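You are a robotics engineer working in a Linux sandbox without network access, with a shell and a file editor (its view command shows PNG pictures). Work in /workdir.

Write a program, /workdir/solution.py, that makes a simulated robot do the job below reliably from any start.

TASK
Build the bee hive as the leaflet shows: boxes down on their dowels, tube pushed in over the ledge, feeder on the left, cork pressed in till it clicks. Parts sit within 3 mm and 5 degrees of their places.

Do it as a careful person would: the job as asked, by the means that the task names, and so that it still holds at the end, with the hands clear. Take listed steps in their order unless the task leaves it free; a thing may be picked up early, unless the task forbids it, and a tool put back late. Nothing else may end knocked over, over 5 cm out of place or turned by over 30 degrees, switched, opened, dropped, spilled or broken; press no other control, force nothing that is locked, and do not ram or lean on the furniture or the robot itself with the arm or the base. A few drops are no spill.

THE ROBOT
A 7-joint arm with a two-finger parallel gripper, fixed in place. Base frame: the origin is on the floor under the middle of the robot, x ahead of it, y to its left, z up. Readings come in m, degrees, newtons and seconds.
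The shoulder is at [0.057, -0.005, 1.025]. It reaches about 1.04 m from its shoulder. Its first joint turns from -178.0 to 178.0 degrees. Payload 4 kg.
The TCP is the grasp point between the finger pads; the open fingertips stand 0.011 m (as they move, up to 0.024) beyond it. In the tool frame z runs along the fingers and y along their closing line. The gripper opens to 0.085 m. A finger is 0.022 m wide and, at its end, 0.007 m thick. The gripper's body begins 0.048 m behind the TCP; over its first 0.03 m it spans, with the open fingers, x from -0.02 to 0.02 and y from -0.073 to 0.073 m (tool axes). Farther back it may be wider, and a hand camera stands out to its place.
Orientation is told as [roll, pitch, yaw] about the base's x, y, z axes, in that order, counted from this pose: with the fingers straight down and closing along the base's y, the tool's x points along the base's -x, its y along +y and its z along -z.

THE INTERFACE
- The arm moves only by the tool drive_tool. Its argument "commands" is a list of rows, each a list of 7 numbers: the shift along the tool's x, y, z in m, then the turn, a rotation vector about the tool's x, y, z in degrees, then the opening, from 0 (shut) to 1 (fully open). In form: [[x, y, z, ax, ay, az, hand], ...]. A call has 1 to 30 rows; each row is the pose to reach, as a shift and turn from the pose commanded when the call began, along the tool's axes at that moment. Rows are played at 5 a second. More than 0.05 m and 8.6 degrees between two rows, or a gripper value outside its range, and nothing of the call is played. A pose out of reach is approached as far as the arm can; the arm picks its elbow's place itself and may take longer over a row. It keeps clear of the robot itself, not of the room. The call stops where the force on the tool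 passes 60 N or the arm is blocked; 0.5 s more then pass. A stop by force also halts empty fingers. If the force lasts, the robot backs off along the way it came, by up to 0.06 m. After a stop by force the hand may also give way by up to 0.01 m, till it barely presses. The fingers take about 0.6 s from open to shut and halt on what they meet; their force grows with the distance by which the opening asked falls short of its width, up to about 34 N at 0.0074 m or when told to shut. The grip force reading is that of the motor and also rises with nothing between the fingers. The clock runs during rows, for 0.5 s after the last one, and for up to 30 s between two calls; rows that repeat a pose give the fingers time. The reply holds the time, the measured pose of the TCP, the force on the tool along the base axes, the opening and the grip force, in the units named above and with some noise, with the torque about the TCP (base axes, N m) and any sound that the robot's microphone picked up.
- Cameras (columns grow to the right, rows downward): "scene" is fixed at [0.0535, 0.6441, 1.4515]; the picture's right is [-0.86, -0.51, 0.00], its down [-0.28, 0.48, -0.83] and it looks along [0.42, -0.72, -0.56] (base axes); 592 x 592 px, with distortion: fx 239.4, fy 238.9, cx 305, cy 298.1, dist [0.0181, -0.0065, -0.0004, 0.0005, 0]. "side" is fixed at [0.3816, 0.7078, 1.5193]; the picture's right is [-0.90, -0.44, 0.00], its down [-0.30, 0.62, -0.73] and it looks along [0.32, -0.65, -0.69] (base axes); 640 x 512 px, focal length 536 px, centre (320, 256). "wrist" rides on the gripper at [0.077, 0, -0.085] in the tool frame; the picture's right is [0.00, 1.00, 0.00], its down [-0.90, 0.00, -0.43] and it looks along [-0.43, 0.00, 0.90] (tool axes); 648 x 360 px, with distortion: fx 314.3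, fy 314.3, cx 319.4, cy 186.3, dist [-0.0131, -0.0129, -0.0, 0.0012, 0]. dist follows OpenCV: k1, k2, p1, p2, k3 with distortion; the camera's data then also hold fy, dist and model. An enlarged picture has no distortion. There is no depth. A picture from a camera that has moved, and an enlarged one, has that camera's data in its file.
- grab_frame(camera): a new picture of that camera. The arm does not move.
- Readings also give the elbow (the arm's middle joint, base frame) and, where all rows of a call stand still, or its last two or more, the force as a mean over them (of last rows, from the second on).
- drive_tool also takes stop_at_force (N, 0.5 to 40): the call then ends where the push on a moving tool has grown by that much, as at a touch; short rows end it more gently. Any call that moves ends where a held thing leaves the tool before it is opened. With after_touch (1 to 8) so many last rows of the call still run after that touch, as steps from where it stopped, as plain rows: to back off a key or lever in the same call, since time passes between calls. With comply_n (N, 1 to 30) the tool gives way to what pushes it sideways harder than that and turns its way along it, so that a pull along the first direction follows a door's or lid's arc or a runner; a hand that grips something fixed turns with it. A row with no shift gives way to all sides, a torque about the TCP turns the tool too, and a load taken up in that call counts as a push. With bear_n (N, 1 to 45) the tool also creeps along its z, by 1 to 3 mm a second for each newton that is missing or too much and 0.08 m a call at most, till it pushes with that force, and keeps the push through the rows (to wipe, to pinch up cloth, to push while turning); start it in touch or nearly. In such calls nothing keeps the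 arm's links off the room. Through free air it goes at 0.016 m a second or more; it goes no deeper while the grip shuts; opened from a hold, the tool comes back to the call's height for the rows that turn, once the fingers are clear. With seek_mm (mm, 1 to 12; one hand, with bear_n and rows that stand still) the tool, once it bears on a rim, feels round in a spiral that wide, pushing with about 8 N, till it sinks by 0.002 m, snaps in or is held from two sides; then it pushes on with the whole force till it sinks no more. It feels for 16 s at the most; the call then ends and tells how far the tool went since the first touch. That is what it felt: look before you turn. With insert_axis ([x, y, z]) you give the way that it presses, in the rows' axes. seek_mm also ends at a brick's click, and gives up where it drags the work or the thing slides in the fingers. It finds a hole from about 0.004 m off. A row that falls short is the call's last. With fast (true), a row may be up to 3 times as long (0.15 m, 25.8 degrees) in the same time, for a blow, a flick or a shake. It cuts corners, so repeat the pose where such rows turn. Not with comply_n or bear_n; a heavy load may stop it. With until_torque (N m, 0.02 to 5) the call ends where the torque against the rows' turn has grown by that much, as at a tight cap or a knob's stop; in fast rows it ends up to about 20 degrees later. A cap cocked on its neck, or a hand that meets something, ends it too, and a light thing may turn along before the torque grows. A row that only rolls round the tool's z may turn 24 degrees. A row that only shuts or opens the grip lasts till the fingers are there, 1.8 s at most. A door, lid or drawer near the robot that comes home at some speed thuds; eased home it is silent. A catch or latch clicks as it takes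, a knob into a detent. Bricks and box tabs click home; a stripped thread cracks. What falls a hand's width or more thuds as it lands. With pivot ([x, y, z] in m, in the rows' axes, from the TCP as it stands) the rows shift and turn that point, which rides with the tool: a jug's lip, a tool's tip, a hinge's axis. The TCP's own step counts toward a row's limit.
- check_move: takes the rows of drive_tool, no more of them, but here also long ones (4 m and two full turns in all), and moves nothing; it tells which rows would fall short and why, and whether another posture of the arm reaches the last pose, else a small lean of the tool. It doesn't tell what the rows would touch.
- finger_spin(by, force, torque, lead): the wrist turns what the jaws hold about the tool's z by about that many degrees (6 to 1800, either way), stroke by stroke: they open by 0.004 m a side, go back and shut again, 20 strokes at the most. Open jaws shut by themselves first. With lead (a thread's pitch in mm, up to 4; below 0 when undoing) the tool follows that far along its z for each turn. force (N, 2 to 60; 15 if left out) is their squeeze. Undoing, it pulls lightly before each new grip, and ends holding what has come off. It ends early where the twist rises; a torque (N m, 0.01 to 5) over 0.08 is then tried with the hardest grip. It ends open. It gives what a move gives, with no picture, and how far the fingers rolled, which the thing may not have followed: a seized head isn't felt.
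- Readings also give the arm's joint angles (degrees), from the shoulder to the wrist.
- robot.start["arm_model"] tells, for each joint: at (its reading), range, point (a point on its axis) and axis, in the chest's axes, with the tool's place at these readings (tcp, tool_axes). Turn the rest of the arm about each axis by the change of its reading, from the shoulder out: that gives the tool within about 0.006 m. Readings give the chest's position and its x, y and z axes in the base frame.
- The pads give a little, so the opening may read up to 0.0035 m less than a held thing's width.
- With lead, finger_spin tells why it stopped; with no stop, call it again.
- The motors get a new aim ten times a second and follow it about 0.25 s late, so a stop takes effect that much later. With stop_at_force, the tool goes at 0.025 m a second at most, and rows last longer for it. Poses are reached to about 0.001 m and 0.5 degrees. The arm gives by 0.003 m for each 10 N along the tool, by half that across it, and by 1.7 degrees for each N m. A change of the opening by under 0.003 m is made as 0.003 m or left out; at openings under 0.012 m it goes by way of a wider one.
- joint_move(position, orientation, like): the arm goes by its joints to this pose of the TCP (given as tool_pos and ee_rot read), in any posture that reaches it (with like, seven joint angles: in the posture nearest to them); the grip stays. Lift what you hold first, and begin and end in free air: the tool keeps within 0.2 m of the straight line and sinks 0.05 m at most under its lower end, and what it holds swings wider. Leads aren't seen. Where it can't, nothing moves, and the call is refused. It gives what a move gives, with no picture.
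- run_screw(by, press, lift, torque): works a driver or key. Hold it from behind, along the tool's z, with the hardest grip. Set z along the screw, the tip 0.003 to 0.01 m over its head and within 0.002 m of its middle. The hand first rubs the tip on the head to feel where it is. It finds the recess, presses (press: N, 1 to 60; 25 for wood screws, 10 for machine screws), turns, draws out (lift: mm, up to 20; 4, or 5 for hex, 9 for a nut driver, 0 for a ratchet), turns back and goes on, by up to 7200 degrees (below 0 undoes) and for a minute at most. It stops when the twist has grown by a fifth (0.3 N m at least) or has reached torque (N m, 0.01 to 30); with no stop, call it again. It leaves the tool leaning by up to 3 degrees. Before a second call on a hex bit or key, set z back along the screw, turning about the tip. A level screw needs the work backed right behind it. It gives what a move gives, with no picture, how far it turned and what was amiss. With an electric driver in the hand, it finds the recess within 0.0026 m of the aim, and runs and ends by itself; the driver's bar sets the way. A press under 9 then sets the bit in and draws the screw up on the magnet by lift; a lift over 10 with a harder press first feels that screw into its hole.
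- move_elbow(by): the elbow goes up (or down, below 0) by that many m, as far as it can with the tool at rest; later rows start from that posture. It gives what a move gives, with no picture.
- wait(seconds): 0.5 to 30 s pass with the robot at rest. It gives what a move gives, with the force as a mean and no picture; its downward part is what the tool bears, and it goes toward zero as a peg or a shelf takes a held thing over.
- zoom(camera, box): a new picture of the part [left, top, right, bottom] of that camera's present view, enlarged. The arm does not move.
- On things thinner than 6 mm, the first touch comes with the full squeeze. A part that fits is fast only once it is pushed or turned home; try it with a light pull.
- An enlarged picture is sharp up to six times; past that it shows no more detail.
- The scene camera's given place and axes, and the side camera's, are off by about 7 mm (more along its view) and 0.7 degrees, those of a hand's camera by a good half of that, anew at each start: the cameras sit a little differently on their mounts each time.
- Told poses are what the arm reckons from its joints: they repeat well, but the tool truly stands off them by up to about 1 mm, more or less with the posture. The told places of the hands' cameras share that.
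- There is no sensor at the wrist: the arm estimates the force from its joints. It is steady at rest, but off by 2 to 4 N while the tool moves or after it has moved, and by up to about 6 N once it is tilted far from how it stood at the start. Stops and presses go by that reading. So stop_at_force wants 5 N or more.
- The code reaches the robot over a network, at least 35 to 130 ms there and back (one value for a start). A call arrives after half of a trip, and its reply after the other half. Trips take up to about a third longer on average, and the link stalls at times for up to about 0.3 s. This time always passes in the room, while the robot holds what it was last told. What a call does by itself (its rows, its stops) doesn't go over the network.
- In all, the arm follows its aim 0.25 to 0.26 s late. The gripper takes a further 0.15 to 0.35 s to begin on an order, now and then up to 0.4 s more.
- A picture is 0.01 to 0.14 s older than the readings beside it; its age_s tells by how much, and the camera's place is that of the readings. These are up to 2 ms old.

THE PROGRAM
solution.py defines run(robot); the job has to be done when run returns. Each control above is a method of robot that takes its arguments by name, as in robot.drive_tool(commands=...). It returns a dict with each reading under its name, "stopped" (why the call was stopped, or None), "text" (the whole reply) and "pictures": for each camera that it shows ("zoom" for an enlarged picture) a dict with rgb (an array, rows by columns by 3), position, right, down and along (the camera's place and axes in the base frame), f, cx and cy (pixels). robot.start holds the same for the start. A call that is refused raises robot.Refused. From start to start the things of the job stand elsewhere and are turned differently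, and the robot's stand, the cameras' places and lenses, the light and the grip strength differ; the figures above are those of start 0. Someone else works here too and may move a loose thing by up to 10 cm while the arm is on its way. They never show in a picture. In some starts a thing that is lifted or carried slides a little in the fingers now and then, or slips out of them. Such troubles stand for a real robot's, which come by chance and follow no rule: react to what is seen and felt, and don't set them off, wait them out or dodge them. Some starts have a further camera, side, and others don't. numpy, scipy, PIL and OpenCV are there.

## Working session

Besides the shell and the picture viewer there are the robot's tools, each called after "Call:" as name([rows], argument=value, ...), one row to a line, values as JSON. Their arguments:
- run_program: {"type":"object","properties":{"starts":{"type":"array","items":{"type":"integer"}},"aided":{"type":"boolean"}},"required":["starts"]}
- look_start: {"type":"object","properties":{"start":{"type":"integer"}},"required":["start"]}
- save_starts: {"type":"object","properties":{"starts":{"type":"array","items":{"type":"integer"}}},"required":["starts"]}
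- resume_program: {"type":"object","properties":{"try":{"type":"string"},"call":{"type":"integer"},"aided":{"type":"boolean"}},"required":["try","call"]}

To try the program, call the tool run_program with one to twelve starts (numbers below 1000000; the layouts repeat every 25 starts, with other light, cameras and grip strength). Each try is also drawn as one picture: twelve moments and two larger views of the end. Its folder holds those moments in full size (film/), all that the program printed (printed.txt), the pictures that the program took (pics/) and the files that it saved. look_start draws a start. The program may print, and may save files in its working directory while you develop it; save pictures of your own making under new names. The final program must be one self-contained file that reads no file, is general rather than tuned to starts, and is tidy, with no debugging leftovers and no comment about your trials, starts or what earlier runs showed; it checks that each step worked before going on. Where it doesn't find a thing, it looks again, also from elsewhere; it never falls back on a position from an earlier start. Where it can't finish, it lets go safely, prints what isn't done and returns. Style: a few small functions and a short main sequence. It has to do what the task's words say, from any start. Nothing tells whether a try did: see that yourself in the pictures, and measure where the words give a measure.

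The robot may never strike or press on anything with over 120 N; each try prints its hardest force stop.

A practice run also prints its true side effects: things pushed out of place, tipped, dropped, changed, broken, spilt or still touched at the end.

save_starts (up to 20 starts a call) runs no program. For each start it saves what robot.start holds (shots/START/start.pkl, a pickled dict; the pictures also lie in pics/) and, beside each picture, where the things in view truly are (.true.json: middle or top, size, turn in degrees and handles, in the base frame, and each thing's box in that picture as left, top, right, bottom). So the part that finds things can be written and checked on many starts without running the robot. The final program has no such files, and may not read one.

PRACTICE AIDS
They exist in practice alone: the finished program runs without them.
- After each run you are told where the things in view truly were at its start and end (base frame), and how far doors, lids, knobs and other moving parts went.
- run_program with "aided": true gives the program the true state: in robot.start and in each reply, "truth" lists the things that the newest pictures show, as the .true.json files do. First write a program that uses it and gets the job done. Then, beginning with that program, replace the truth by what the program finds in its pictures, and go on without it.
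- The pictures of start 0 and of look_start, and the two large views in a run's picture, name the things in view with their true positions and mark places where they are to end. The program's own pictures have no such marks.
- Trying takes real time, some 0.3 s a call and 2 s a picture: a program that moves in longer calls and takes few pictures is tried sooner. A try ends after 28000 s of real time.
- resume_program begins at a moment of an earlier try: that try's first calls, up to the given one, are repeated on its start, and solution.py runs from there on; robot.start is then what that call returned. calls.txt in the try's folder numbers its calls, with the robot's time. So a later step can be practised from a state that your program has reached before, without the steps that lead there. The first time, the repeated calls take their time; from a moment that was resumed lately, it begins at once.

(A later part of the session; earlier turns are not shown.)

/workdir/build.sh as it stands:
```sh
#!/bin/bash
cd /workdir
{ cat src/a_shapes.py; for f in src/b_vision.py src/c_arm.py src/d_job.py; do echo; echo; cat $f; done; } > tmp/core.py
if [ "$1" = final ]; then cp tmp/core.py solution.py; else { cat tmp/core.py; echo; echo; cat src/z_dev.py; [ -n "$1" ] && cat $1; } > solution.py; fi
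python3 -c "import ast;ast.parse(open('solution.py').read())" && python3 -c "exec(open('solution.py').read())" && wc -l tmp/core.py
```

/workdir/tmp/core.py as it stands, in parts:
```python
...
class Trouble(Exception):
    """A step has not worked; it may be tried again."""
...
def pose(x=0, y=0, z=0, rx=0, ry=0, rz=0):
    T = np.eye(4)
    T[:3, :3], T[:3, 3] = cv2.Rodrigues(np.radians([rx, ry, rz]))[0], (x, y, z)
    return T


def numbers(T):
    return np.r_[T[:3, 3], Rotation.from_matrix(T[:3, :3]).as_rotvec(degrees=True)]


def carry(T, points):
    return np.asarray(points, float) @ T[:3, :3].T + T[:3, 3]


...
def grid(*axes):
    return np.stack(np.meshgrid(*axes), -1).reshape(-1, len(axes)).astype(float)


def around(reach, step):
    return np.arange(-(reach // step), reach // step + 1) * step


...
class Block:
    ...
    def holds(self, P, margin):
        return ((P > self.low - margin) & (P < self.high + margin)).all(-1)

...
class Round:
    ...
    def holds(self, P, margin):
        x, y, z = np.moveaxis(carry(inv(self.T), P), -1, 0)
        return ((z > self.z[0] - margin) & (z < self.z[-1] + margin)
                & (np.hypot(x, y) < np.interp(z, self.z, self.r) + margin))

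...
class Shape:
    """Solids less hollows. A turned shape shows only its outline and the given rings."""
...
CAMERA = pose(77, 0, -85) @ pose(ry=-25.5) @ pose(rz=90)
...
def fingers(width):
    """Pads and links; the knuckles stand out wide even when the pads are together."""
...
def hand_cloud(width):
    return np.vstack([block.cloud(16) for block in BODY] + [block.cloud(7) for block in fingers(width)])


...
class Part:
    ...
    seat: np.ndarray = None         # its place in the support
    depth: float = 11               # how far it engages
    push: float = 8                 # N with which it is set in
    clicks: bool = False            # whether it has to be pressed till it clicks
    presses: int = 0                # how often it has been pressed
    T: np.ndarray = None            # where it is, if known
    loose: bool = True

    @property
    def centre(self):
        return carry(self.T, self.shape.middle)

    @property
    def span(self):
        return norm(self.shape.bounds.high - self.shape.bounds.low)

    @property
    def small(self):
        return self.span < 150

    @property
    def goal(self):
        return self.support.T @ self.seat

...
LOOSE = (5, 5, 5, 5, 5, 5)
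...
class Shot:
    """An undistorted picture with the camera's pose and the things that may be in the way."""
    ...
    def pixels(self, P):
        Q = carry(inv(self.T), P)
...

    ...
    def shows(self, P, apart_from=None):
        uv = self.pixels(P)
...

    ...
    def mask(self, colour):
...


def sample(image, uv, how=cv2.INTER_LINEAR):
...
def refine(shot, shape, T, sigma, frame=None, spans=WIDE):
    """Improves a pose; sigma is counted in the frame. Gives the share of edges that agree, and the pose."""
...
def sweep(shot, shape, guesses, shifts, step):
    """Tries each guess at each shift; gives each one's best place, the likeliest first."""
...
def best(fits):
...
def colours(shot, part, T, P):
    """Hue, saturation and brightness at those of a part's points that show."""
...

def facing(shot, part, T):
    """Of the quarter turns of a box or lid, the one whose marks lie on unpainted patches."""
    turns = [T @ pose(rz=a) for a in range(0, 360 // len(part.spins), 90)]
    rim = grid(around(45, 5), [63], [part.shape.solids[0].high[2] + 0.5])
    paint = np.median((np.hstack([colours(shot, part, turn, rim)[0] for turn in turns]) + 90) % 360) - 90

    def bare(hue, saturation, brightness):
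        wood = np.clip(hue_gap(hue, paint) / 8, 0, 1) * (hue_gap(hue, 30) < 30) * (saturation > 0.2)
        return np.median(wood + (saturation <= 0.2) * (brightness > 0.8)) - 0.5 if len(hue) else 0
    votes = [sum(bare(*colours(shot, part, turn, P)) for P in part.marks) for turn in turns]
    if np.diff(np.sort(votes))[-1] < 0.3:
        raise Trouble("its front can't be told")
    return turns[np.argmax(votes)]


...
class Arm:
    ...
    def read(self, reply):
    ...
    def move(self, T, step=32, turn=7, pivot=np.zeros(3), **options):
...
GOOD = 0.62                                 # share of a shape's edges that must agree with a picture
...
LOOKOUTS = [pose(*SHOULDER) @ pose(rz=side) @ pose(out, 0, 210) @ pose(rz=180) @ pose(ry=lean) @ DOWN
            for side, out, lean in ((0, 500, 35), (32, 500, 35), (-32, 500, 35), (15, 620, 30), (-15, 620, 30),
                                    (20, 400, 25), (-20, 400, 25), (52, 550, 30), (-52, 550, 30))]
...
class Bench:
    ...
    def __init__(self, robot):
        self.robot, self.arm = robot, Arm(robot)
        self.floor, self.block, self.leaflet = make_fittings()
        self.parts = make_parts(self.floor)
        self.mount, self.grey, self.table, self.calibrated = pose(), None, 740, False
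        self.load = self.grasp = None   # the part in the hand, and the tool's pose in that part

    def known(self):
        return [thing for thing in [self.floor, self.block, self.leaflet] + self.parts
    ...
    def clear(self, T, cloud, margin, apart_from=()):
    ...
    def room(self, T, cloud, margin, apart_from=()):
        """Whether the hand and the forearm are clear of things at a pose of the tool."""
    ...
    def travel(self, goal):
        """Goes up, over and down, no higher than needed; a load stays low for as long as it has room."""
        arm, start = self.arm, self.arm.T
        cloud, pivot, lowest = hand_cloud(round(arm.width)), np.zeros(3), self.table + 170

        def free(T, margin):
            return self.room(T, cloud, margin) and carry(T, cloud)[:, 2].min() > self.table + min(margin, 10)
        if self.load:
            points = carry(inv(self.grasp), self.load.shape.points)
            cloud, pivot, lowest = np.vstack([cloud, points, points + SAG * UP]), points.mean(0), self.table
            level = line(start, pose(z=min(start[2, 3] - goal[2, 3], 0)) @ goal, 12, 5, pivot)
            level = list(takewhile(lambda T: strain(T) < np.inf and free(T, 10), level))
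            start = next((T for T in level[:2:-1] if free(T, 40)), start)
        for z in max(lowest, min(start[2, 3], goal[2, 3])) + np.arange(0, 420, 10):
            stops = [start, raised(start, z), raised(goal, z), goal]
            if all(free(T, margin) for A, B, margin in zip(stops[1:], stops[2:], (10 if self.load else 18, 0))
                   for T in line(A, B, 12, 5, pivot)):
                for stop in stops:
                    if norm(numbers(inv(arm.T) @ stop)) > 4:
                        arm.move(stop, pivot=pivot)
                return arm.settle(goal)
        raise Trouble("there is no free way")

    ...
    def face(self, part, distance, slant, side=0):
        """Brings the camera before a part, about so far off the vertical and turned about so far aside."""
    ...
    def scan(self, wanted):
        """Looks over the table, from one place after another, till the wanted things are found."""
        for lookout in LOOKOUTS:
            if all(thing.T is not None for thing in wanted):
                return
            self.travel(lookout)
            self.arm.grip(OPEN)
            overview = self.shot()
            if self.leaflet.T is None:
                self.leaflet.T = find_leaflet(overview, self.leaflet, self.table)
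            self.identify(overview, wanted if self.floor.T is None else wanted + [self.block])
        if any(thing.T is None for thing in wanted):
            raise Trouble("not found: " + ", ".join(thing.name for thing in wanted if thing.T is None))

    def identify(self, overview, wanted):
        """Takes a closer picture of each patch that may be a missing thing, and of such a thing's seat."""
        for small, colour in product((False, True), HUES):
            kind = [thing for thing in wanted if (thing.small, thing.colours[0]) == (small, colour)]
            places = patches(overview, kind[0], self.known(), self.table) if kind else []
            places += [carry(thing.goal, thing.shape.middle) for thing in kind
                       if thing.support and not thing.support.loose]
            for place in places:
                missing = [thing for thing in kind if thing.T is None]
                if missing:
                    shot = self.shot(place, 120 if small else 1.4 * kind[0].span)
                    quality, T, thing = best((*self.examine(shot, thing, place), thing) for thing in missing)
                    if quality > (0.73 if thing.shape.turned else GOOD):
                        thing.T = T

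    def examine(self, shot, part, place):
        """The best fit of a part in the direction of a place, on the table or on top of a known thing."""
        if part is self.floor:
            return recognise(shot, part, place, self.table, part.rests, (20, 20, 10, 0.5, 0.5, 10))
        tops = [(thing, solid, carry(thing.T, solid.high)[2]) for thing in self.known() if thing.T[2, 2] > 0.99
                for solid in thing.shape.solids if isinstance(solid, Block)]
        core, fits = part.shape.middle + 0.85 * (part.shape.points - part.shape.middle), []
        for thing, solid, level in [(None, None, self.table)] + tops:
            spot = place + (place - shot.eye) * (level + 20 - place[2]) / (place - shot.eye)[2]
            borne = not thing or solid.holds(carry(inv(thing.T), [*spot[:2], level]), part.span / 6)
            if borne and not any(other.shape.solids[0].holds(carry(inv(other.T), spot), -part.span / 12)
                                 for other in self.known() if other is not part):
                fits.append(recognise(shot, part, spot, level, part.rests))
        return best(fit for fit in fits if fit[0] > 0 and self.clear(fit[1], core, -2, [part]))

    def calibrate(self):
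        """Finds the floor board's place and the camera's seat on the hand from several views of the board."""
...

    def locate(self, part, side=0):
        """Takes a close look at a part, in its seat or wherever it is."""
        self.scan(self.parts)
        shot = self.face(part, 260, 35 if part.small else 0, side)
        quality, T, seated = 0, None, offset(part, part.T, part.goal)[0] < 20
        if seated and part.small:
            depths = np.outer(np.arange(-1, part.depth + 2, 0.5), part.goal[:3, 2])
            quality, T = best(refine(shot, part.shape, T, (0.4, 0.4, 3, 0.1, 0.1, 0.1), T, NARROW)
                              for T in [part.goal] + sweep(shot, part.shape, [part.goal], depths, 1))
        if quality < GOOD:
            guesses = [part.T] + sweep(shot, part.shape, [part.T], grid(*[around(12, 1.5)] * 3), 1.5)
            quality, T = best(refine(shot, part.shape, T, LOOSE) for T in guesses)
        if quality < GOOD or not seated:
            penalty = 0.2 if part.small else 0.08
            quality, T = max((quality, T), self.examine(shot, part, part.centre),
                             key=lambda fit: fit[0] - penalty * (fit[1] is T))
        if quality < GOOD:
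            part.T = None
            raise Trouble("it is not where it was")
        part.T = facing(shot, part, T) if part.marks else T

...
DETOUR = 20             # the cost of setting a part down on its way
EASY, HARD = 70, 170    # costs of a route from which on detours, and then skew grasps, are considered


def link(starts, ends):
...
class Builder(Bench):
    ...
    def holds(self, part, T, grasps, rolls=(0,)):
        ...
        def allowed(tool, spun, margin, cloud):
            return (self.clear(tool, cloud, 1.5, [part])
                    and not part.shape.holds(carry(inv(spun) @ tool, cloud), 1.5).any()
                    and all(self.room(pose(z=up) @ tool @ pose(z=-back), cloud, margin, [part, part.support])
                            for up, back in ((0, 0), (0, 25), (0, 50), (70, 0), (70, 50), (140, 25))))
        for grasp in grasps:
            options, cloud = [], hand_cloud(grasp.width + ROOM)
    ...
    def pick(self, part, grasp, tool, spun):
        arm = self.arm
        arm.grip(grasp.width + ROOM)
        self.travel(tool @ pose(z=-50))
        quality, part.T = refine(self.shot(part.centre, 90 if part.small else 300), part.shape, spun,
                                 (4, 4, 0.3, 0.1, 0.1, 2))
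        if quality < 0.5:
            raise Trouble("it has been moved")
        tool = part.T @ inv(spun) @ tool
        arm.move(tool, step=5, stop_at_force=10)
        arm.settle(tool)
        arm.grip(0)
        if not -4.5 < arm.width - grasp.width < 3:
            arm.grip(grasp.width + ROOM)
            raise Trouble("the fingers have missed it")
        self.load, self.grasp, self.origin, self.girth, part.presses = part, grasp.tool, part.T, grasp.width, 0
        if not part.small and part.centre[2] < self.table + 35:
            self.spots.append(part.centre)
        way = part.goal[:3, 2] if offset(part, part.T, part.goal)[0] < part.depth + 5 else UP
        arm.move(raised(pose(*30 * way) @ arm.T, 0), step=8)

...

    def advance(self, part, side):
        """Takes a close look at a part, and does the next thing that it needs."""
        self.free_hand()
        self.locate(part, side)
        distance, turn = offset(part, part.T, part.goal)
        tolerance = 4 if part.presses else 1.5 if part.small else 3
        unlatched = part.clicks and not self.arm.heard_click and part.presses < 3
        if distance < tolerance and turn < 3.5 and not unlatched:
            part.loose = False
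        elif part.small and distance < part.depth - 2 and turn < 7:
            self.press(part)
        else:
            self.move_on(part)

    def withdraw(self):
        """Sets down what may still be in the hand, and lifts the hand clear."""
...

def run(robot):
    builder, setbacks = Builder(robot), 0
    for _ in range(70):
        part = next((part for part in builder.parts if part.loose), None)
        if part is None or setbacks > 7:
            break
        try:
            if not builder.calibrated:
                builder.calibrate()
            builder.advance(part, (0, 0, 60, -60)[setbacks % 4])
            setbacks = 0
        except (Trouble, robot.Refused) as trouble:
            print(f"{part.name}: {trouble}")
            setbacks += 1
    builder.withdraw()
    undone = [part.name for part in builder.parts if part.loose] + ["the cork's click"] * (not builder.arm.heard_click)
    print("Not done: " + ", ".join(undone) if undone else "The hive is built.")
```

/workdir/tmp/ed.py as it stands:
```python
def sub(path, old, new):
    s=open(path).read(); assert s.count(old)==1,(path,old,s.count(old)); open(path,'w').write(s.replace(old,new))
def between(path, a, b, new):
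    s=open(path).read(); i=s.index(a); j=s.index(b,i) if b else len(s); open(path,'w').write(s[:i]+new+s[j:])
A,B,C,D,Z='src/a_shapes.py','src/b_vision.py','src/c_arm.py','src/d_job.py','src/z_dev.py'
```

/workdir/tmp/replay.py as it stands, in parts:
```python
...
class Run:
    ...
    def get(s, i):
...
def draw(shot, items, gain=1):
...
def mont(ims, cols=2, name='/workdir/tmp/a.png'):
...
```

```bash
cd /workdir; cat > tmp/t107.py <<'E'
exec(open('tmp/replay.py').read())
import json
r=Run('runs/023_start107')
i=[k for k,m in r.shots.items() if m['load']=='brood box'][0]
i0=max(k for k in r.shots if k<i)
m=r.shots[i0]
class Rb:
    start=dict(tool_pos=[0.4,0,1],ee_rot=[0,0,0],grip_width=0.085)
b=Builder(Rb())
for t in [b.floor,b.block,b.leaflet]+b.parts: t.T=m['things'][t.name]
b.table=m['table']; p=b.parts[2]; print(numbers(p.T))
def load(n,w=85):
    d=json.load(open('runs/022_start107/pics/%03d_zoom.json'%n)); d['rgb']=cv2.imread('runs/022_start107/pics/%03d_zoom.png'%n)[..., ::-1]
    s=Shot(d,pose(),m['grey'],[]); tool=s.T@inv(CAMERA)
    return Shot(d,m['mount'],m['grey'],[(Shape(fingers(w-6)),tool)]+[(t.shape,t.T) for t in b.known()]),tool
ims=[]
for n in (142,146,149):
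    shot,_=load(n)
    guesses=[p.T]+sweep(shot,p.shape,[p.T],grid(*[around(12,1.5)]*3),1.5)
    q,T=best(refine(shot,p.shape,T,LOOSE) for T in guesses)
    q2,T2=b.examine(shot,p,p.centre)
    print(n,q,numbers(T),q2,numbers(T2))
    ims.append(draw(shot,[(p.shape,T2)]))
    for a in (0,90):
        print([colours(shot,p,T2@pose(rz=a),P).round(2)[:,:3].tolist() for P in p.marks])
mont([cv2.resize(i,(648,360)) for i in ims])
E
python3 tmp/t107.py
```

```text
[662.   272.39 740.47  -0.05   0.09 172.8 ]
142 0.22018348623853212 [654.82 274.84 729.63   1.76   4.19 174.59] 0.6923076923076923 [600.76 260.01 740.75  -0.08   0.02  -5.5 ]
[[[], [], []], [[218.0, 227.77999877929688, 236.47999572753906], [0.019999999552965164, 0.009999999776482582, 0.019999999552965164], [0.7400000095367432, 0.75, 0.7599999904632568]]]
[[[324.17999267578125, 241.16000366210938, 202.33999633789062], [0.1599999964237213, 0.05999999865889549, 0.07999999821186066], [0.07999999821186066, 0.2199999988079071, 0.33000001311302185]], [[115.22000122070312, 110.05000305175781, 109.33000183105469], [0.25, 0.1899999976158142, 0.18000000715255737], [1.2100000381469727, 1.0800000429153442, 1.090000033378601]]]
146 0.1651376146788991 [648.65 275.37 739.02   1.5   -1.25 173.56] 0.6693333333333333 [600.72 259.76 740.7   -0.02   0.06  84.55]
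[[[11.399999618530273, 358.44000244140625, 32.900001525878906], [0.6200000047683716, 0.3799999952316284, 0.0], [0.07999999821186066, 0.07000000029802322, 0.27000001072883606]], [[117.08999633789062, 114.01000213623047, 114.79000091552734], [0.25, 0.25999999046325684, 0.27000001072883606], [1.2200000286102295, 1.2200000286102295, 1.2100000381469727]]]
[[[202.07000732421875, 196.55999755859375, 228.24000549316406], [0.029999999329447746, 0.019999999552965164, 0.019999999552965164], [0.7699999809265137, 0.7799999713897705, 0.7799999713897705]], [[115.87000274658203, 115.86000061035156, 114.16999816894531], [0.28999999165534973, 0.2800000011920929, 0.2800000011920929], [1.1799999475479126, 1.1799999475479126, 1.190000057220459]]]
149 0.20642201834862386 [656.52 273.82 738.4    1.08   2.72 174.7 ] 0.7058823529411765 [600.72 260.09 740.62   0.04   0.13 174.43]
[[[209.80999755859375, 196.5, 203.32000732421875], [0.019999999552965164, 0.009999999776482582, 0.009999999776482582], [0.8700000047683716, 0.8500000238418579, 0.8399999737739563]], [[117.80999755859375, 117.38999938964844, 118.23999786376953], [0.28999999165534973, 0.28999999165534973, 0.28999999165534973], [1.190000057220459, 1.190000057220459, 1.1799999475479126]]]
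[[[], [], []], [[220.44000244140625, 223.91000366210938, 333.2699890136719], [0.15000000596046448, 0.09000000357627869, 0.1599999964237213], [0.30000001192092896, 0.2199999988079071, 0.10000000149011612]]]
```

View /workdir/tmp/a.png

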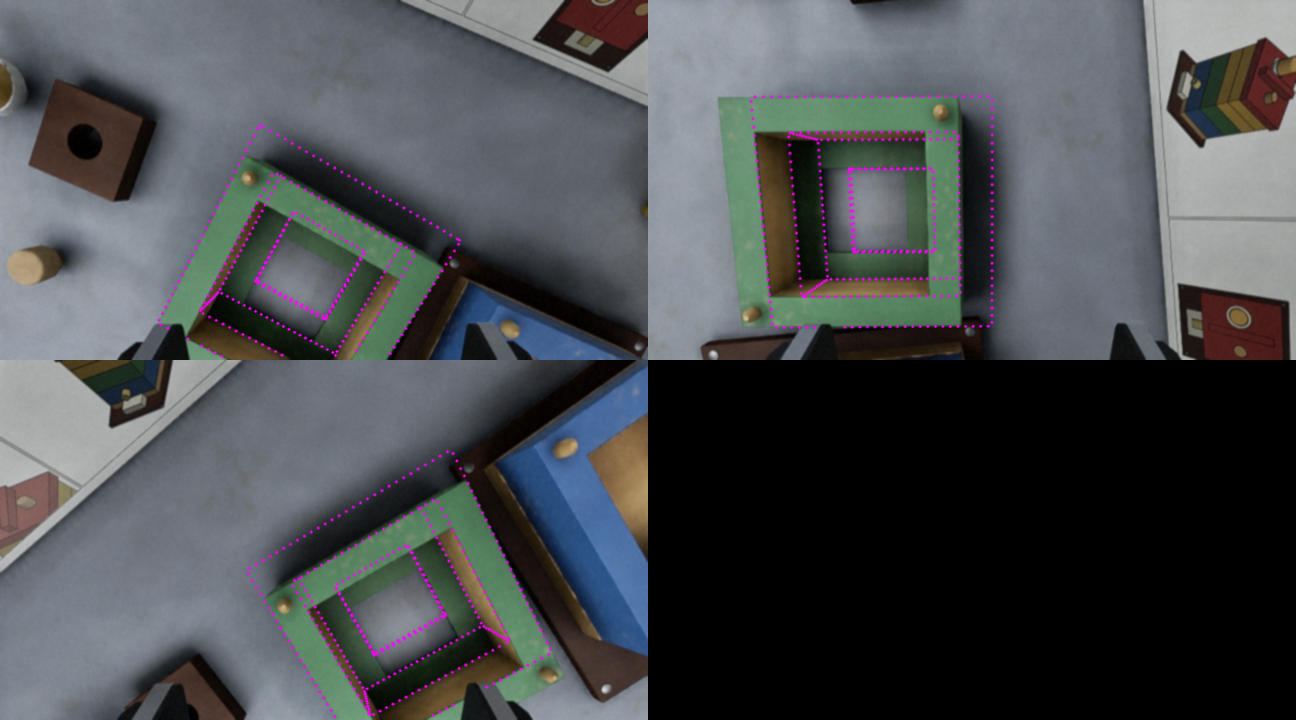

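```bash
cd /workdir; cat > tmp/e1.py <<'E'
exec(open('tmp/ed.py').read())
sub(D,'''    def locate(self, part, side=0):
        """Takes a close look at a part, in its seat or wherever it is."""
        self.scan(self.parts)
        shot = self.face(part, 260, 35 if part.small else 0, side)
''','''    def inspect(self, part):
        """Takes a close look at a part, in its seat or wherever it is, and gives the picture."""
        shot = self.face(part, 260, 35 if part.small else 0, (0, 0, 60, -60)[self.setbacks % 4])
''')
sub(D,'''        if quality < GOOD:
            part.T = None
            raise Trouble("it is not where it was")
        part.T = facing(shot, part, T) if part.marks else T
''','''        part.T = T if quality >= GOOD else None
        if part.T is None:
            raise Trouble("it is not where it was")
        return shot

    def locate(self, part):
        """Finds a part's pose; where it lies off the middle of the picture, a second look follows."""
        self.scan(self.parts)
        aim, shot = part.centre, self.inspect(part)
        if norm(part.centre - aim) > 18:
            shot = self.inspect(part)
        if part.marks:
            part.T = facing(shot, part, part.T)
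''')
sub(D,'''        self.load = self.grasp = None   # the part in the hand, and the tool's pose in that part
''','''        self.load = self.grasp = None   # the part in the hand, and the tool's pose in that part
        self.setbacks = 0               # steps in a row that have failed; each brings other points of view
''')
sub(D,'''        for lookout in LOOKOUTS:
''','''        for lookout in np.roll(LOOKOUTS, -max(self.setbacks - 2, 0), axis=0):
''')
sub(D,'''                    if quality > (0.73 if thing.shape.turned else GOOD):
''','''                    if quality > (0.73 if thing.shape.turned else GOOD) and painted(shot, thing, T) > 0.15:
''')
sub(B,'''def facing(shot, part, T):
''','''def painted(shot, part, T):
    """The share of a part at a pose that shows its paint."""
    P = carry(T, part.core)
    uv = shot.pixels(P[shot.shows(P, part.shape)])
    return sample(shot.mask(part.colours[0]), uv).mean() if len(uv) else 0


def facing(shot, part, T):
''')
sub(A,'''    @property
    def span(self):
''','''    @property
    def core(self):
        """Points a little within its outline."""
        return self.shape.middle + 0.85 * (self.shape.points - self.shape.middle)

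    @property
    def span(self):
''')
sub(D,'''        core, fits = part.shape.middle + 0.85 * (part.shape.points - part.shape.middle), []
''','''        fits = []
''')
sub(D,'self.clear(fit[1], core, -2, [part])','self.clear(fit[1], part.core, -2, [part])')
sub(D,'''            return (self.clear(tool, cloud, 1.5, [part])
                    and not part.shape.holds(carry(inv(spun) @ tool, cloud), 1.5).any()
                    and all(self.room(pose(z=up) @ tool @ pose(z=-back), cloud, margin, [part, part.support])
                            for up, back in ((0, 0), (0, 25), (0, 50), (70, 0), (70, 50), (140, 25))))
''','''            approach = (pose(z=up) @ tool @ pose(z=-back) for up, back in APPROACH)
            return (not part.shape.holds(carry(inv(spun) @ tool, cloud), 1.5).any()
                    and all(self.room(T, cloud, margin, [part, part.support]) and self.clear(T, cloud, 1.5, [part])
                            for T in approach))
''')
sub(D,'''EASY, HARD = 70, 170    # costs of a route from which on detours, and then skew grasps, are considered
''','''EASY, HARD = 70, 170    # costs of a route from which on detours, and then skew grasps, are considered
APPROACH = [(0, 0), (0, 25), (0, 50), (70, 0), (35, 50), (70, 50), (140, 25)]   # up, and back along the fingers
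''')
sub(D,'''        quality, part.T = refine(self.shot(part.centre, 90 if part.small else 300), part.shape, spun,
                                 (4, 4, 0.3, 0.1, 0.1, 2))
        if quality < 0.5:
            raise Trouble("it has been moved")
''','''        shot, sigma = self.shot(part.centre, 90 if part.small else 300), (4, 4, 0.3, 0.1, 0.1, 2)
        quality, part.T = refine(shot, part.shape, spun, sigma)
        rivals = sweep(shot, part.shape, [spun], grid(around(part.span / 4, 2), around(part.span / 4, 2), [0]), 2)
        if quality < max(0.5, best(refine(shot, part.shape, T, sigma) for T in rivals)[0] - 0.12):
            raise Trouble("it has been moved")
''')
sub(D,'''    def advance(self, part, side):''','''    def advance(self, part):''')
sub(D,'''        self.locate(part, side)
''','''        self.locate(part)
''')
between(D,'def run(robot):','    builder.withdraw()','''def run(robot):
    builder = Builder(robot)
    for _ in range(70):
        part = next((part for part in builder.parts if part.loose), None)
        if part is None or builder.setbacks > 7:
            break
        try:
            if not builder.calibrated:
                builder.calibrate()
            builder.advance(part)
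            builder.setbacks = 0
        except (Trouble, robot.Refused) as trouble:
            print(f"{part.name}: {trouble}")
            builder.setbacks += 1
''')
E
python3 tmp/e1.py && ./build.sh && cat > tmp/t_new.py <<'E'
exec(open('tmp/replay.py').read())
import os, collections
from multiprocessing import Pool
def one(d):
    out=[]
    r=Run(d); ks=sorted(r.shots)
    why={int(f[1:4]):f[5:-4] for f in os.listdir(d) if f.startswith('v') and f.endswith('.jpg')}
    nz=len([c for c in r.calls if c[0]=='zoom'])
    if nz!=len(ks): return out
    for a,b_ in zip(ks,ks[1:]):
        if why.get(a)=='identify':
            new=[n for n,T in r.shots[b_]['things'].items() if T is not None and r.shots[a]['things'][n] is None and n!='leaflet']
            for n in new:
                shot,th,m=r.get(a); out.append(('paint',n,painted(shot,th[n],r.shots[b_]['things'][n]),d,a))
        if why.get(a)=='pick' and r.shots[b_]['load']:
            n=r.shots[b_]['load']; shot,th,m=r.get(a); part=th[n]; sigma=(4,4,0.3,0.1,0.1,2); spun=part.T
            q,T=refine(shot,part.shape,spun,sigma)
            rivals=sweep(shot, part.shape, [spun], grid(around(part.span / 4, 2), around(part.span / 4, 2), [0]), 2)
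            q2,T2=best(refine(shot,part.shape,T,sigma) for T in rivals)
            out.append(('pick',n,q,d,a)); out.append(('rival',n,q-q2,d,a))
    return out
if __name__=='__main__':
    with Pool(8) as p: res=sum(p.map(one,sorted(glob.glob('runs/019_*')+glob.glob('runs/020_*')+glob.glob('runs/023_*')+glob.glob('runs/021_start56'))),[])
    g=collections.defaultdict(list)
    for k,n,v,d,a in res: g[k,n].append((round(float(v),2),d[5:],a))
    for k in sorted(g):
        v=sorted(g[k]); print(k,len(v),'median',v[len(v)//2][0],v[:3])
E
nproc; time python3 tmp/t_new.py
```

```text
1070 tmp/core.py
2
('paint', 'brood box') 26 median 0.61 [(0.55, '020_start31', 31), (0.56, '019_start18', 30), (0.56, '020_start38', 31)]
('paint', 'cork') 29 median 1.0 [(0.94, '020_start37', 36), (0.95, '020_start45', 37), (0.98, '019_start23', 36)]
('paint', 'entrance tube') 29 median 0.98 [(0.83, '019_start11', 36), (0.91, '019_start16', 32), (0.93, '020_start34', 32)]
('paint', 'feeder') 28 median 0.85 [(0.33, '019_start19', 277), (0.59, '020_start45', 43), (0.67, '020_start34', 31)]
('paint', 'feeder block') 27 median 0.65 [(0.62, '019_start10', 36), (0.63, '019_start18', 37), (0.63, '019_start23', 37)]
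('paint', 'floor board') 26 median 0.78 [(0.66, '019_start10', 7), (0.68, '020_start37', 6), (0.69, '019_start22', 7)]
('paint', 'lid') 33 median 0.74 [(0.6, '020_start32', 31), (0.6, '020_start32', 170), (0.62, '019_start18', 31)]
('paint', 'lower honey box') 27 median 0.96 [(0.93, '020_start37', 26), (0.94, '019_start22', 27), (0.94, '019_start22', 147)]
('paint', 'nest box') 27 median 0.56 [(0.34, '019_start10', 29), (0.45, '020_start29', 28), (0.45, '020_start45', 29)]
('paint', 'upper honey box') 26 median 0.93 [(0.57, '019_start21', 27), (0.68, '019_start15', 27), (0.73, '019_start2', 27)]
('pick', 'brood box') 26 median 0.92 [(0.84, '020_start38', 123), (0.84, '023_start106', 115), (0.85, '019_start14', 170)]
('pick', 'cork') 28 median 1.0 [(0.8, '019_start22', 240), (0.84, '019_start2', 312), (0.85, '019_start2', 220)]
('pick', 'entrance tube') 27 median 0.94 [(0.87, '019_start23', 84), (0.87, '020_start29', 80), (0.89, '020_start34', 76)]
('pick', 'feeder') 28 median 0.94 [(0.67, '020_start34', 258), (0.68, '020_start34', 283), (0.76, '019_start19', 288)]
('pick', 'lid') 29 median 0.88 [(0.78, '020_start25', 195), (0.79, '019_start2', 189), (0.79, '023_start107', 213)]
('pick', 'lower honey box') 26 median 0.9 [(0.73, '020_start34', 133), (0.8, '019_start19', 138), (0.81, '019_start23', 138)]
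('pick', 'nest box') 26 median 0.92 [(0.88, '023_start106', 49), (0.89, '019_start15', 43), (0.89, '019_start18', 50)]
('pick', 'upper honey box') 27 median 0.88 [(0.7, '020_start34', 165), (0.74, '023_start106', 178), (0.82, '020_start42', 169)]
('rival', 'brood box') 26 median 0.0 [(0.0, '019_start10', 103), (0.0, '019_start11', 111), (0.0, '019_start14', 170)]
('rival', 'cork') 28 median 0.0 [(-0.03, '019_start14', 289), (-0.03, '019_start2', 220), (0.0, '019_start10', 250)]
('rival', 'entrance tube') 27 median 0.0 [(0.0, '019_start10', 74), (0.0, '019_start11', 82), (0.0, '019_start14', 102)]
('rival', 'feeder') 28 median 0.0 [(-0.01, '020_start34', 258), (0.0, '019_start10', 291), (0.0, '019_start11', 262)]
('rival', 'lid') 29 median 0.0 [(0.0, '019_start10', 221), (0.0, '019_start11', 192), (0.0, '019_start14', 257)]
('rival', 'lower honey box') 26 median 0.0 [(0.0, '019_start10', 129), (0.0, '019_start11', 138), (0.0, '019_start14', 196)]
('rival', 'nest box') 26 median 0.0 [(0.0, '019_start10', 45), (0.0, '019_start11', 55), (0.0, '019_start14', 56)]
('rival', 'upper honey box') 27 median 0.0 [(0.0, '019_start10', 155), (0.0, '019_start10', 193), (0.0, '019_start11', 166)]
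real	1m7.904s
user	2m10.170s
sys	0m1.834s
```

```bash
cd /workdir; cat > tmp/e2.py <<'E'
exec(open('tmp/ed.py').read())
sub(D,'''        cloud, pivot, lowest = hand_cloud(round(arm.width)), np.zeros(3), self.table + 170
''','''        cloud, pivot, lowest = hand_cloud(round(arm.width)), np.zeros(3), self.table + 170
        step = 18 if self.load and self.load.shape.turned else 32     # slower with a part that can roll
''')
sub(D,'arm.move(stop, pivot=pivot)','arm.move(stop, step, pivot=pivot)')
E
python3 tmp/e2.py && ./build.sh
```

```text
1071 tmp/core.py
```

Call:
run_program(starts=[112,113,114,115,116,117,118,119,120,121,122,123], aided=true)

```text
start 112: the program ran to its end; ended at 629 s after 306 calls; force stops 0; side effects: none; picture: runs/024_start112/film.png
truly, at the start (base frame, m): blue nest box middle [0.493, 0.332, 0.77], turned -102.0 degrees; green brood box middle [0.736, 0.271, 0.77], turned 139.0 degrees; yellow honey box middle [0.533, -0.115, 0.763], turned -95.0 degrees; yellow honey box middle [0.741, 0.051, 0.763], turned 157.0 degrees; red hive lid middle [0.668, -0.29, 0.759], turned 96.0 degrees; syrup feeder middle [0.701, 0.483, 0.77], turned 170.0 degrees; bamboo entrance tube middle [0.534, 0.527, 0.75], turned -69.0 degrees; cork middle [0.46, 0.45, 0.755], turned -111.0 degrees; feeder block middle [0.62, 0.48, 0.751], turned -90.0 degrees
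truly, at the end (base frame, m): blue nest box middle [0.57, 0.14, 0.8], turned -90.0 degrees; green brood box middle [0.57, 0.14, 0.85], turned 90.0 degrees; yellow honey box middle [0.571, 0.14, 0.928], turned -90.0 degrees; yellow honey box middle [0.57, 0.14, 0.893], turned -90.0 degrees; red hive lid middle [0.571, 0.14, 0.959], turned -90.0 degrees; syrup feeder middle [0.571, 0.176, 0.974], turned -145.0 degrees; bamboo entrance tube middle [0.499, 0.14, 0.795], turned -87.0 degrees; cork middle [0.571, 0.104, 0.963], turned -99.0 degrees
The hive is built.
built 8 calls 306 time 628.9 cpu 198

start 113: the program ran to its end; ended at 634 s after 298 calls; force stops 0; side effects: none; picture: runs/024_start113/film.png
truly, at the start (base frame, m): blue nest box middle [0.489, 0.13, 0.77], turned -87.0 degrees; green brood box middle [0.683, 0.122, 0.77], turned 79.0 degrees; yellow honey box middle [0.509, -0.268, 0.763], turned -28.0 degrees; yellow honey box middle [0.77, -0.19, 0.763], turned -83.0 degrees; red hive lid middle [0.625, -0.492, 0.759], turned -121.0 degrees; syrup feeder middle [0.559, 0.389, 0.77], turned 96.0 degrees; bamboo entrance tube middle [0.449, 0.291, 0.75], turned -72.0 degrees; cork middle [0.512, 0.299, 0.755], turned -155.0 degrees
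truly, at the end (base frame, m): blue nest box middle [0.57, -0.06, 0.8], turned -90.0 degrees; green brood box middle [0.57, -0.059, 0.85], turned 90.0 degrees; yellow honey box middle [0.57, -0.06, 0.928], turned -90.0 degrees; yellow honey box middle [0.57, -0.06, 0.893], turned -90.0 degrees; red hive lid middle [0.57, -0.059, 0.959], turned -90.0 degrees; syrup feeder middle [0.571, -0.024, 0.974], turned -13.0 degrees; bamboo entrance tube middle [0.499, -0.06, 0.795], turned -88.0 degrees; cork middle [0.57, -0.095, 0.963], turned 118.0 degrees
The hive is built.
built 8 calls 298 time 634.2 cpu 226

start 114: the program ran to its end; ended at 625 s after 295 calls; force stops 0; side effects: none; picture: runs/024_start114/film.png
truly, at the start (base frame, m): blue nest box middle [0.471, 0.216, 0.77], turned -91.0 degrees; green brood box middle [0.746, 0.129, 0.77], turned -93.0 degrees; yellow honey box middle [0.464, -0.2, 0.763], turned -93.0 degrees; yellow honey box middle [0.694, -0.157, 0.763], turned 178.0 degrees; red hive lid middle [0.629, -0.443, 0.759], turned 98.0 degrees; syrup feeder middle [0.543, 0.357, 0.77], turned -3.0 degrees; bamboo entrance tube middle [0.482, 0.429, 0.75], turned -120.0 degrees; cork middle [0.611, 0.504, 0.755], turned 152.0 degrees; feeder block middle [0.62, 0.38, 0.751], turned -90.0 degrees
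truly, at the end (base frame, m): blue nest box middle [0.569, 0.039, 0.8], turned -90.0 degrees; green brood box middle [0.569, 0.039, 0.85], turned -90.0 degrees; yellow honey box middle [0.57, 0.04, 0.928], turned -90.0 degrees; yellow honey box middle [0.57, 0.039, 0.893], turned -90.0 degrees; red hive lid middle [0.569, 0.04, 0.959], turned -90.0 degrees; syrup feeder middle [0.569, 0.076, 0.974], turned 42.0 degrees; bamboo entrance tube middle [0.498, 0.039, 0.795], turned -88.0 degrees; cork middle [0.569, 0.004, 0.963], turned 161.0 degrees
The hive is built.
built 8 calls 295 time 625.5 cpu 210

start 115: the program ran to its end; ended at 559 s after 269 calls; force stops 0; side effects: none; picture: runs/024_start115/film.png
truly, at the start (base frame, m): blue nest box middle [0.527, 0.225, 0.77], turned -100.0 degrees; green brood box middle [0.708, 0.242, 0.77], turned -81.0 degrees; yellow honey box middle [0.532, -0.173, 0.763], turned 39.0 degrees; yellow honey box middle [0.778, -0.142, 0.763], turned 20.0 degrees; red hive lid middle [0.595, -0.407, 0.759], turned 170.0 degrees; syrup feeder middle [0.718, 0.481, 0.77], turned -47.0 degrees; bamboo entrance tube middle [0.525, 0.367, 0.75], turned -96.0 degrees; cork middle [0.592, 0.419, 0.755], turned -93.0 degrees
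truly, at the end (base frame, m): blue nest box middle [0.62, 0.04, 0.8], turned -90.0 degrees; green brood box middle [0.619, 0.039, 0.85], turned -90.0 degrees; yellow honey box middle [0.62, 0.039, 0.928], turned 90.0 degrees; yellow honey box middle [0.619, 0.039, 0.893], turned 90.0 degrees; red hive lid middle [0.62, 0.039, 0.959], turned -90.0 degrees; syrup feeder middle [0.62, 0.075, 0.974], turned -2.0 degrees; bamboo entrance tube middle [0.549, 0.039, 0.795], turned -88.0 degrees; cork middle [0.62, 0.003, 0.963], turned -78.0 degrees
The hive is built.
built 8 calls 269 time 558.7 cpu 174

start 116: the program ran to its end; ended at 713 s after 344 calls; force stops 0; side effects: none; picture: runs/024_start116/film.png
truly, at the start (base frame, m): blue nest box middle [0.481, 0.245, 0.77], turned 175.0 degrees; green brood box middle [0.73, 0.198, 0.77], turned -166.0 degrees; yellow honey box middle [0.502, -0.153, 0.763], turned -8.0 degrees; yellow honey box middle [0.702, -0.118, 0.763], turned 20.0 degrees; red hive lid middle [0.556, -0.371, 0.759], turned 138.0 degrees; syrup feeder middle [0.612, 0.462, 0.77], turned -132.0 degrees; bamboo entrance tube middle [0.439, 0.417, 0.75], turned -111.0 degrees; cork middle [0.542, 0.41, 0.755], turned -155.0 degrees; feeder block middle [0.62, 0.38, 0.751], turned -90.0 degrees
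truly, at the end (base frame, m): blue nest box middle [0.571, 0.04, 0.8], turned -90.0 degrees; green brood box middle [0.57, 0.04, 0.85], turned -90.0 degrees; yellow honey box middle [0.57, 0.041, 0.928], turned 90.0 degrees; yellow honey box middle [0.57, 0.04, 0.893], turned 90.0 degrees; red hive lid middle [0.57, 0.04, 0.959], turned -90.0 degrees; syrup feeder middle [0.57, 0.077, 0.974], turned -129.0 degrees; bamboo entrance tube middle [0.5, 0.039, 0.795], turned -87.0 degrees; cork middle [0.57, 0.004, 0.963], turned -137.0 degrees
brood box: the arm stopped short (stopped in row 4: the held thing left the tool; the commanded pose is now the measured one)
brood box: it won't go in
The hive is built.
built 8 calls 344 time 713.1 cpu 224

start 117: the program ran to its end; ended at 624 s after 304 calls; force stops 0; side effects: none; picture: runs/024_start117/film.png
truly, at the start (base frame, m): blue nest box middle [0.522, 0.146, 0.77], turned -80.0 degrees; green brood box middle [0.69, 0.148, 0.77], turned 179.0 degrees; yellow honey box middle [0.548, -0.245, 0.763], turned 170.0 degrees; yellow honey box middle [0.796, -0.217, 0.763], turned 123.0 degrees; red hive lid middle [0.631, -0.531, 0.759], turned 149.0 degrees; syrup feeder middle [0.6, 0.385, 0.77], turned -28.0 degrees; bamboo entrance tube middle [0.504, 0.314, 0.75], turned -64.0 degrees; cork middle [0.581, 0.287, 0.755], turned -147.0 degrees; feeder block middle [0.67, 0.28, 0.751], turned -90.0 degrees
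truly, at the end (base frame, m): blue nest box middle [0.62, -0.06, 0.8], turned -90.0 degrees; green brood box middle [0.62, -0.059, 0.85], turned 90.0 degrees; yellow honey box middle [0.62, -0.059, 0.928], turned -90.0 degrees; yellow honey box middle [0.62, -0.059, 0.893], turned 90.0 degrees; red hive lid middle [0.62, -0.059, 0.959], turned -90.0 degrees; syrup feeder middle [0.62, -0.023, 0.974], turned -138.0 degrees; bamboo entrance tube middle [0.549, -0.06, 0.795], turned -87.0 degrees; cork middle [0.62, -0.095, 0.963], turned 120.0 degrees
The hive is built.
built 8 calls 304 time 623.6 cpu 194

start 118: the program ran to its end; ended at 623 s after 302 calls; force stops 0; side effects: none; picture: runs/024_start118/film.png
truly, at the start (base frame, m): blue nest box middle [0.524, 0.271, 0.77], turned -94.0 degrees; green brood box middle [0.716, 0.289, 0.77], turned -101.0 degrees; yellow honey box middle [0.572, -0.111, 0.763], turned -80.0 degrees; yellow honey box middle [0.856, -0.045, 0.763], turned -61.0 degrees; red hive lid middle [0.6, -0.313, 0.759], turned 77.0 degrees; syrup feeder middle [0.763, 0.44, 0.77], turned 44.0 degrees; bamboo entrance tube middle [0.517, 0.479, 0.75], turned -73.0 degrees; cork middle [0.604, 0.393, 0.755], turned -99.0 degrees
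truly, at the end (base frame, m): blue nest box middle [0.62, 0.09, 0.8], turned -90.0 degrees; green brood box middle [0.62, 0.09, 0.85], turned -90.0 degrees; yellow honey box middle [0.62, 0.09, 0.928], turned -90.0 degrees; yellow honey box middle [0.62, 0.09, 0.893], turned -90.0 degrees; red hive lid middle [0.62, 0.09, 0.959], turned -90.0 degrees; syrup feeder middle [0.62, 0.126, 0.974], turned -17.0 degrees; bamboo entrance tube middle [0.549, 0.089, 0.795], turned -87.0 degrees; cork middle [0.62, 0.054, 0.963], turned -70.0 degrees
The hive is built.
built 8 calls 302 time 622.9 cpu 197

start 119: the program ran to its end; ended at 745 s after 349 calls; force stops 0; side effects: none; picture: runs/024_start119/film.png
truly, at the start (base frame, m): blue nest box middle [0.601, 0.255, 0.77], turned 93.0 degrees; green brood box middle [0.799, 0.224, 0.77], turned 114.0 degrees; yellow honey box middle [0.591, -0.174, 0.763], turned -98.0 degrees; yellow honey box middle [0.796, -0.184, 0.763], turned -73.0 degrees; red hive lid middle [0.659, -0.396, 0.759], turned 11.0 degrees; syrup feeder middle [0.78, 0.468, 0.77], turned 167.0 degrees; bamboo entrance tube middle [0.535, 0.404, 0.75], turned -80.0 degrees; cork middle [0.601, 0.416, 0.755], turned -155.0 degrees; feeder block middle [0.72, 0.38, 0.751], turned -90.0 degrees
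truly, at the end (base frame, m): blue nest box middle [0.67, 0.04, 0.8], turned -90.0 degrees; green brood box middle [0.671, 0.039, 0.85], turned 90.0 degrees; yellow honey box middle [0.67, 0.04, 0.928], turned -90.0 degrees; yellow honey box middle [0.67, 0.04, 0.893], turned -90.0 degrees; red hive lid middle [0.67, 0.04, 0.959], turned -90.0 degrees; syrup feeder middle [0.67, 0.076, 0.974], turned -171.0 degrees; bamboo entrance tube middle [0.6, 0.039, 0.795], turned -87.0 degrees; cork middle [0.67, 0.004, 0.963], turned -133.0 degrees
brood box: it has been moved
feeder: the arm stopped short (stopped in row 20: the held thing left the tool; the commanded pose is now the measured one)
The hive is built.
built 8 calls 349 time 744.8 cpu 256

start 120: the program ran to its end; ended at 570 s after 275 calls; force stops 0; side effects: none; picture: runs/024_start120/film.png
truly, at the start (base frame, m): blue nest box middle [0.602, 0.293, 0.77], turned -89.0 degrees; green brood box middle [0.791, 0.291, 0.77], turned 168.0 degrees; yellow honey box middle [0.584, -0.122, 0.763], turned -101.0 degrees; yellow honey box middle [0.913, -0.057, 0.763], turned 66.0 degrees; red hive lid middle [0.607, -0.342, 0.759], turned -84.0 degrees; syrup feeder middle [0.629, 0.461, 0.757], turned 89.0 degrees; bamboo entrance tube middle [0.532, 0.458, 0.75], turned -109.0 degrees; cork middle [0.589, 0.405, 0.755], turned -14.0 degrees
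truly, at the end (base frame, m): blue nest box middle [0.67, 0.09, 0.8], turned -90.0 degrees; green brood box middle [0.67, 0.09, 0.85], turned 90.0 degrees; yellow honey box middle [0.67, 0.089, 0.928], turned -90.0 degrees; yellow honey box middle [0.67, 0.09, 0.893], turned 90.0 degrees; red hive lid middle [0.669, 0.09, 0.959], turned -90.0 degrees; syrup feeder middle [0.67, 0.126, 0.974], turned -157.0 degrees; bamboo entrance tube middle [0.599, 0.089, 0.795], turned -88.0 degrees; cork middle [0.669, 0.054, 0.963], turned 0.0 degrees
The hive is built.
built 8 calls 275 time 570.1 cpu 182

start 121: the program ran to its end; ended at 600 s after 292 calls; force stops 0; side effects: none; picture: runs/024_start121/film.png
truly, at the start (base frame, m): blue nest box middle [0.474, 0.201, 0.77], turned -85.0 degrees; green brood box middle [0.715, 0.153, 0.77], turned 46.0 degrees; yellow honey box middle [0.509, -0.205, 0.763], turned -72.0 degrees; yellow honey box middle [0.789, -0.143, 0.763], turned -45.0 degrees; red hive lid middle [0.558, -0.416, 0.759], turned 88.0 degrees; syrup feeder middle [0.526, 0.32, 0.77], turned 105.0 degrees; bamboo entrance tube middle [0.428, 0.373, 0.75], turned -71.0 degrees; cork middle [0.613, 0.47, 0.755], turned 100.0 degrees; feeder block middle [0.62, 0.33, 0.751], turned -90.0 degrees
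truly, at the end (base frame, m): blue nest box middle [0.571, -0.01, 0.8], turned -90.0 degrees; green brood box middle [0.571, -0.01, 0.85], turned -90.0 degrees; yellow honey box middle [0.57, -0.01, 0.928], turned -90.0 degrees; yellow honey box middle [0.57, -0.01, 0.893], turned -90.0 degrees; red hive lid middle [0.57, -0.01, 0.959], turned -90.0 degrees; syrup feeder middle [0.57, 0.026, 0.974], turned 150.0 degrees; bamboo entrance tube middle [0.5, -0.011, 0.795], turned -87.0 degrees; cork middle [0.57, -0.046, 0.963], turned 110.0 degrees
The hive is built.
built 8 calls 292 time 599.8 cpu 191

start 122: the program ran to its end; ended at 559 s after 281 calls; force stops 0; side effects: none; picture: runs/024_start122/film.png
truly, at the start (base frame, m): blue nest box middle [0.529, 0.318, 0.77], turned -92.0 degrees; green brood box middle [0.718, 0.32, 0.77], turned -93.0 degrees; yellow honey box middle [0.557, -0.057, 0.763], turned -97.0 degrees; yellow honey box middle [0.814, -0.047, 0.763], turned -134.0 degrees; red hive lid middle [0.682, -0.265, 0.759], turned -72.0 degrees; syrup feeder middle [0.761, 0.471, 0.77], turned 32.0 degrees; bamboo entrance tube middle [0.514, 0.43, 0.75], turned -90.0 degrees; cork middle [0.546, 0.511, 0.755], turned -41.0 degrees
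truly, at the end (base frame, m): blue nest box middle [0.62, 0.14, 0.8], turned -90.0 degrees; green brood box middle [0.62, 0.139, 0.85], turned -90.0 degrees; yellow honey box middle [0.62, 0.14, 0.928], turned -90.0 degrees; yellow honey box middle [0.62, 0.139, 0.893], turned -90.0 degrees; red hive lid middle [0.62, 0.14, 0.959], turned -90.0 degrees; syrup feeder middle [0.62, 0.176, 0.974], turned 47.0 degrees; bamboo entrance tube middle [0.549, 0.14, 0.795], turned -88.0 degrees; cork middle [0.619, 0.104, 0.963], turned -34.0 degrees
The hive is built.
built 8 calls 281 time 559.0 cpu 183

start 123: the program ran to its end; ended at 602 s after 292 calls; force stops 0; side effects: none; picture: runs/024_start123/film.png
truly, at the start (base frame, m): blue nest box middle [0.547, 0.295, 0.77], turned -87.0 degrees; green brood box middle [0.739, 0.298, 0.77], turned 96.0 degrees; yellow honey box middle [0.577, -0.094, 0.763], turned 139.0 degrees; yellow honey box middle [0.869, -0.073, 0.763], turned 29.0 degrees; red hive lid middle [0.648, -0.322, 0.759], turned -27.0 degrees; syrup feeder middle [0.662, 0.54, 0.77], turned 76.0 degrees; bamboo entrance tube middle [0.565, 0.48, 0.75], turned -101.0 degrees; cork middle [0.568, 0.411, 0.755], turned 11.0 degrees
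truly, at the end (base frame, m): blue nest box middle [0.67, 0.09, 0.8], turned -90.0 degrees; green brood box middle [0.67, 0.09, 0.85], turned 90.0 degrees; yellow honey box middle [0.67, 0.09, 0.928], turned 90.0 degrees; yellow honey box middle [0.67, 0.09, 0.893], turned 90.0 degrees; red hive lid middle [0.67, 0.09, 0.959], turned -90.0 degrees; syrup feeder middle [0.669, 0.126, 0.974], turned 105.0 degrees; bamboo entrance tube middle [0.6, 0.09, 0.795], turned -88.0 degrees; cork middle [0.67, 0.054, 0.963], turned 47.0 degrees
cork: the arm stopped short (stopped in row 8: the held thing left the tool; the commanded pose is now the measured one)
The hive is built.
built 8 calls 292 time 601.9 cpu 189
```

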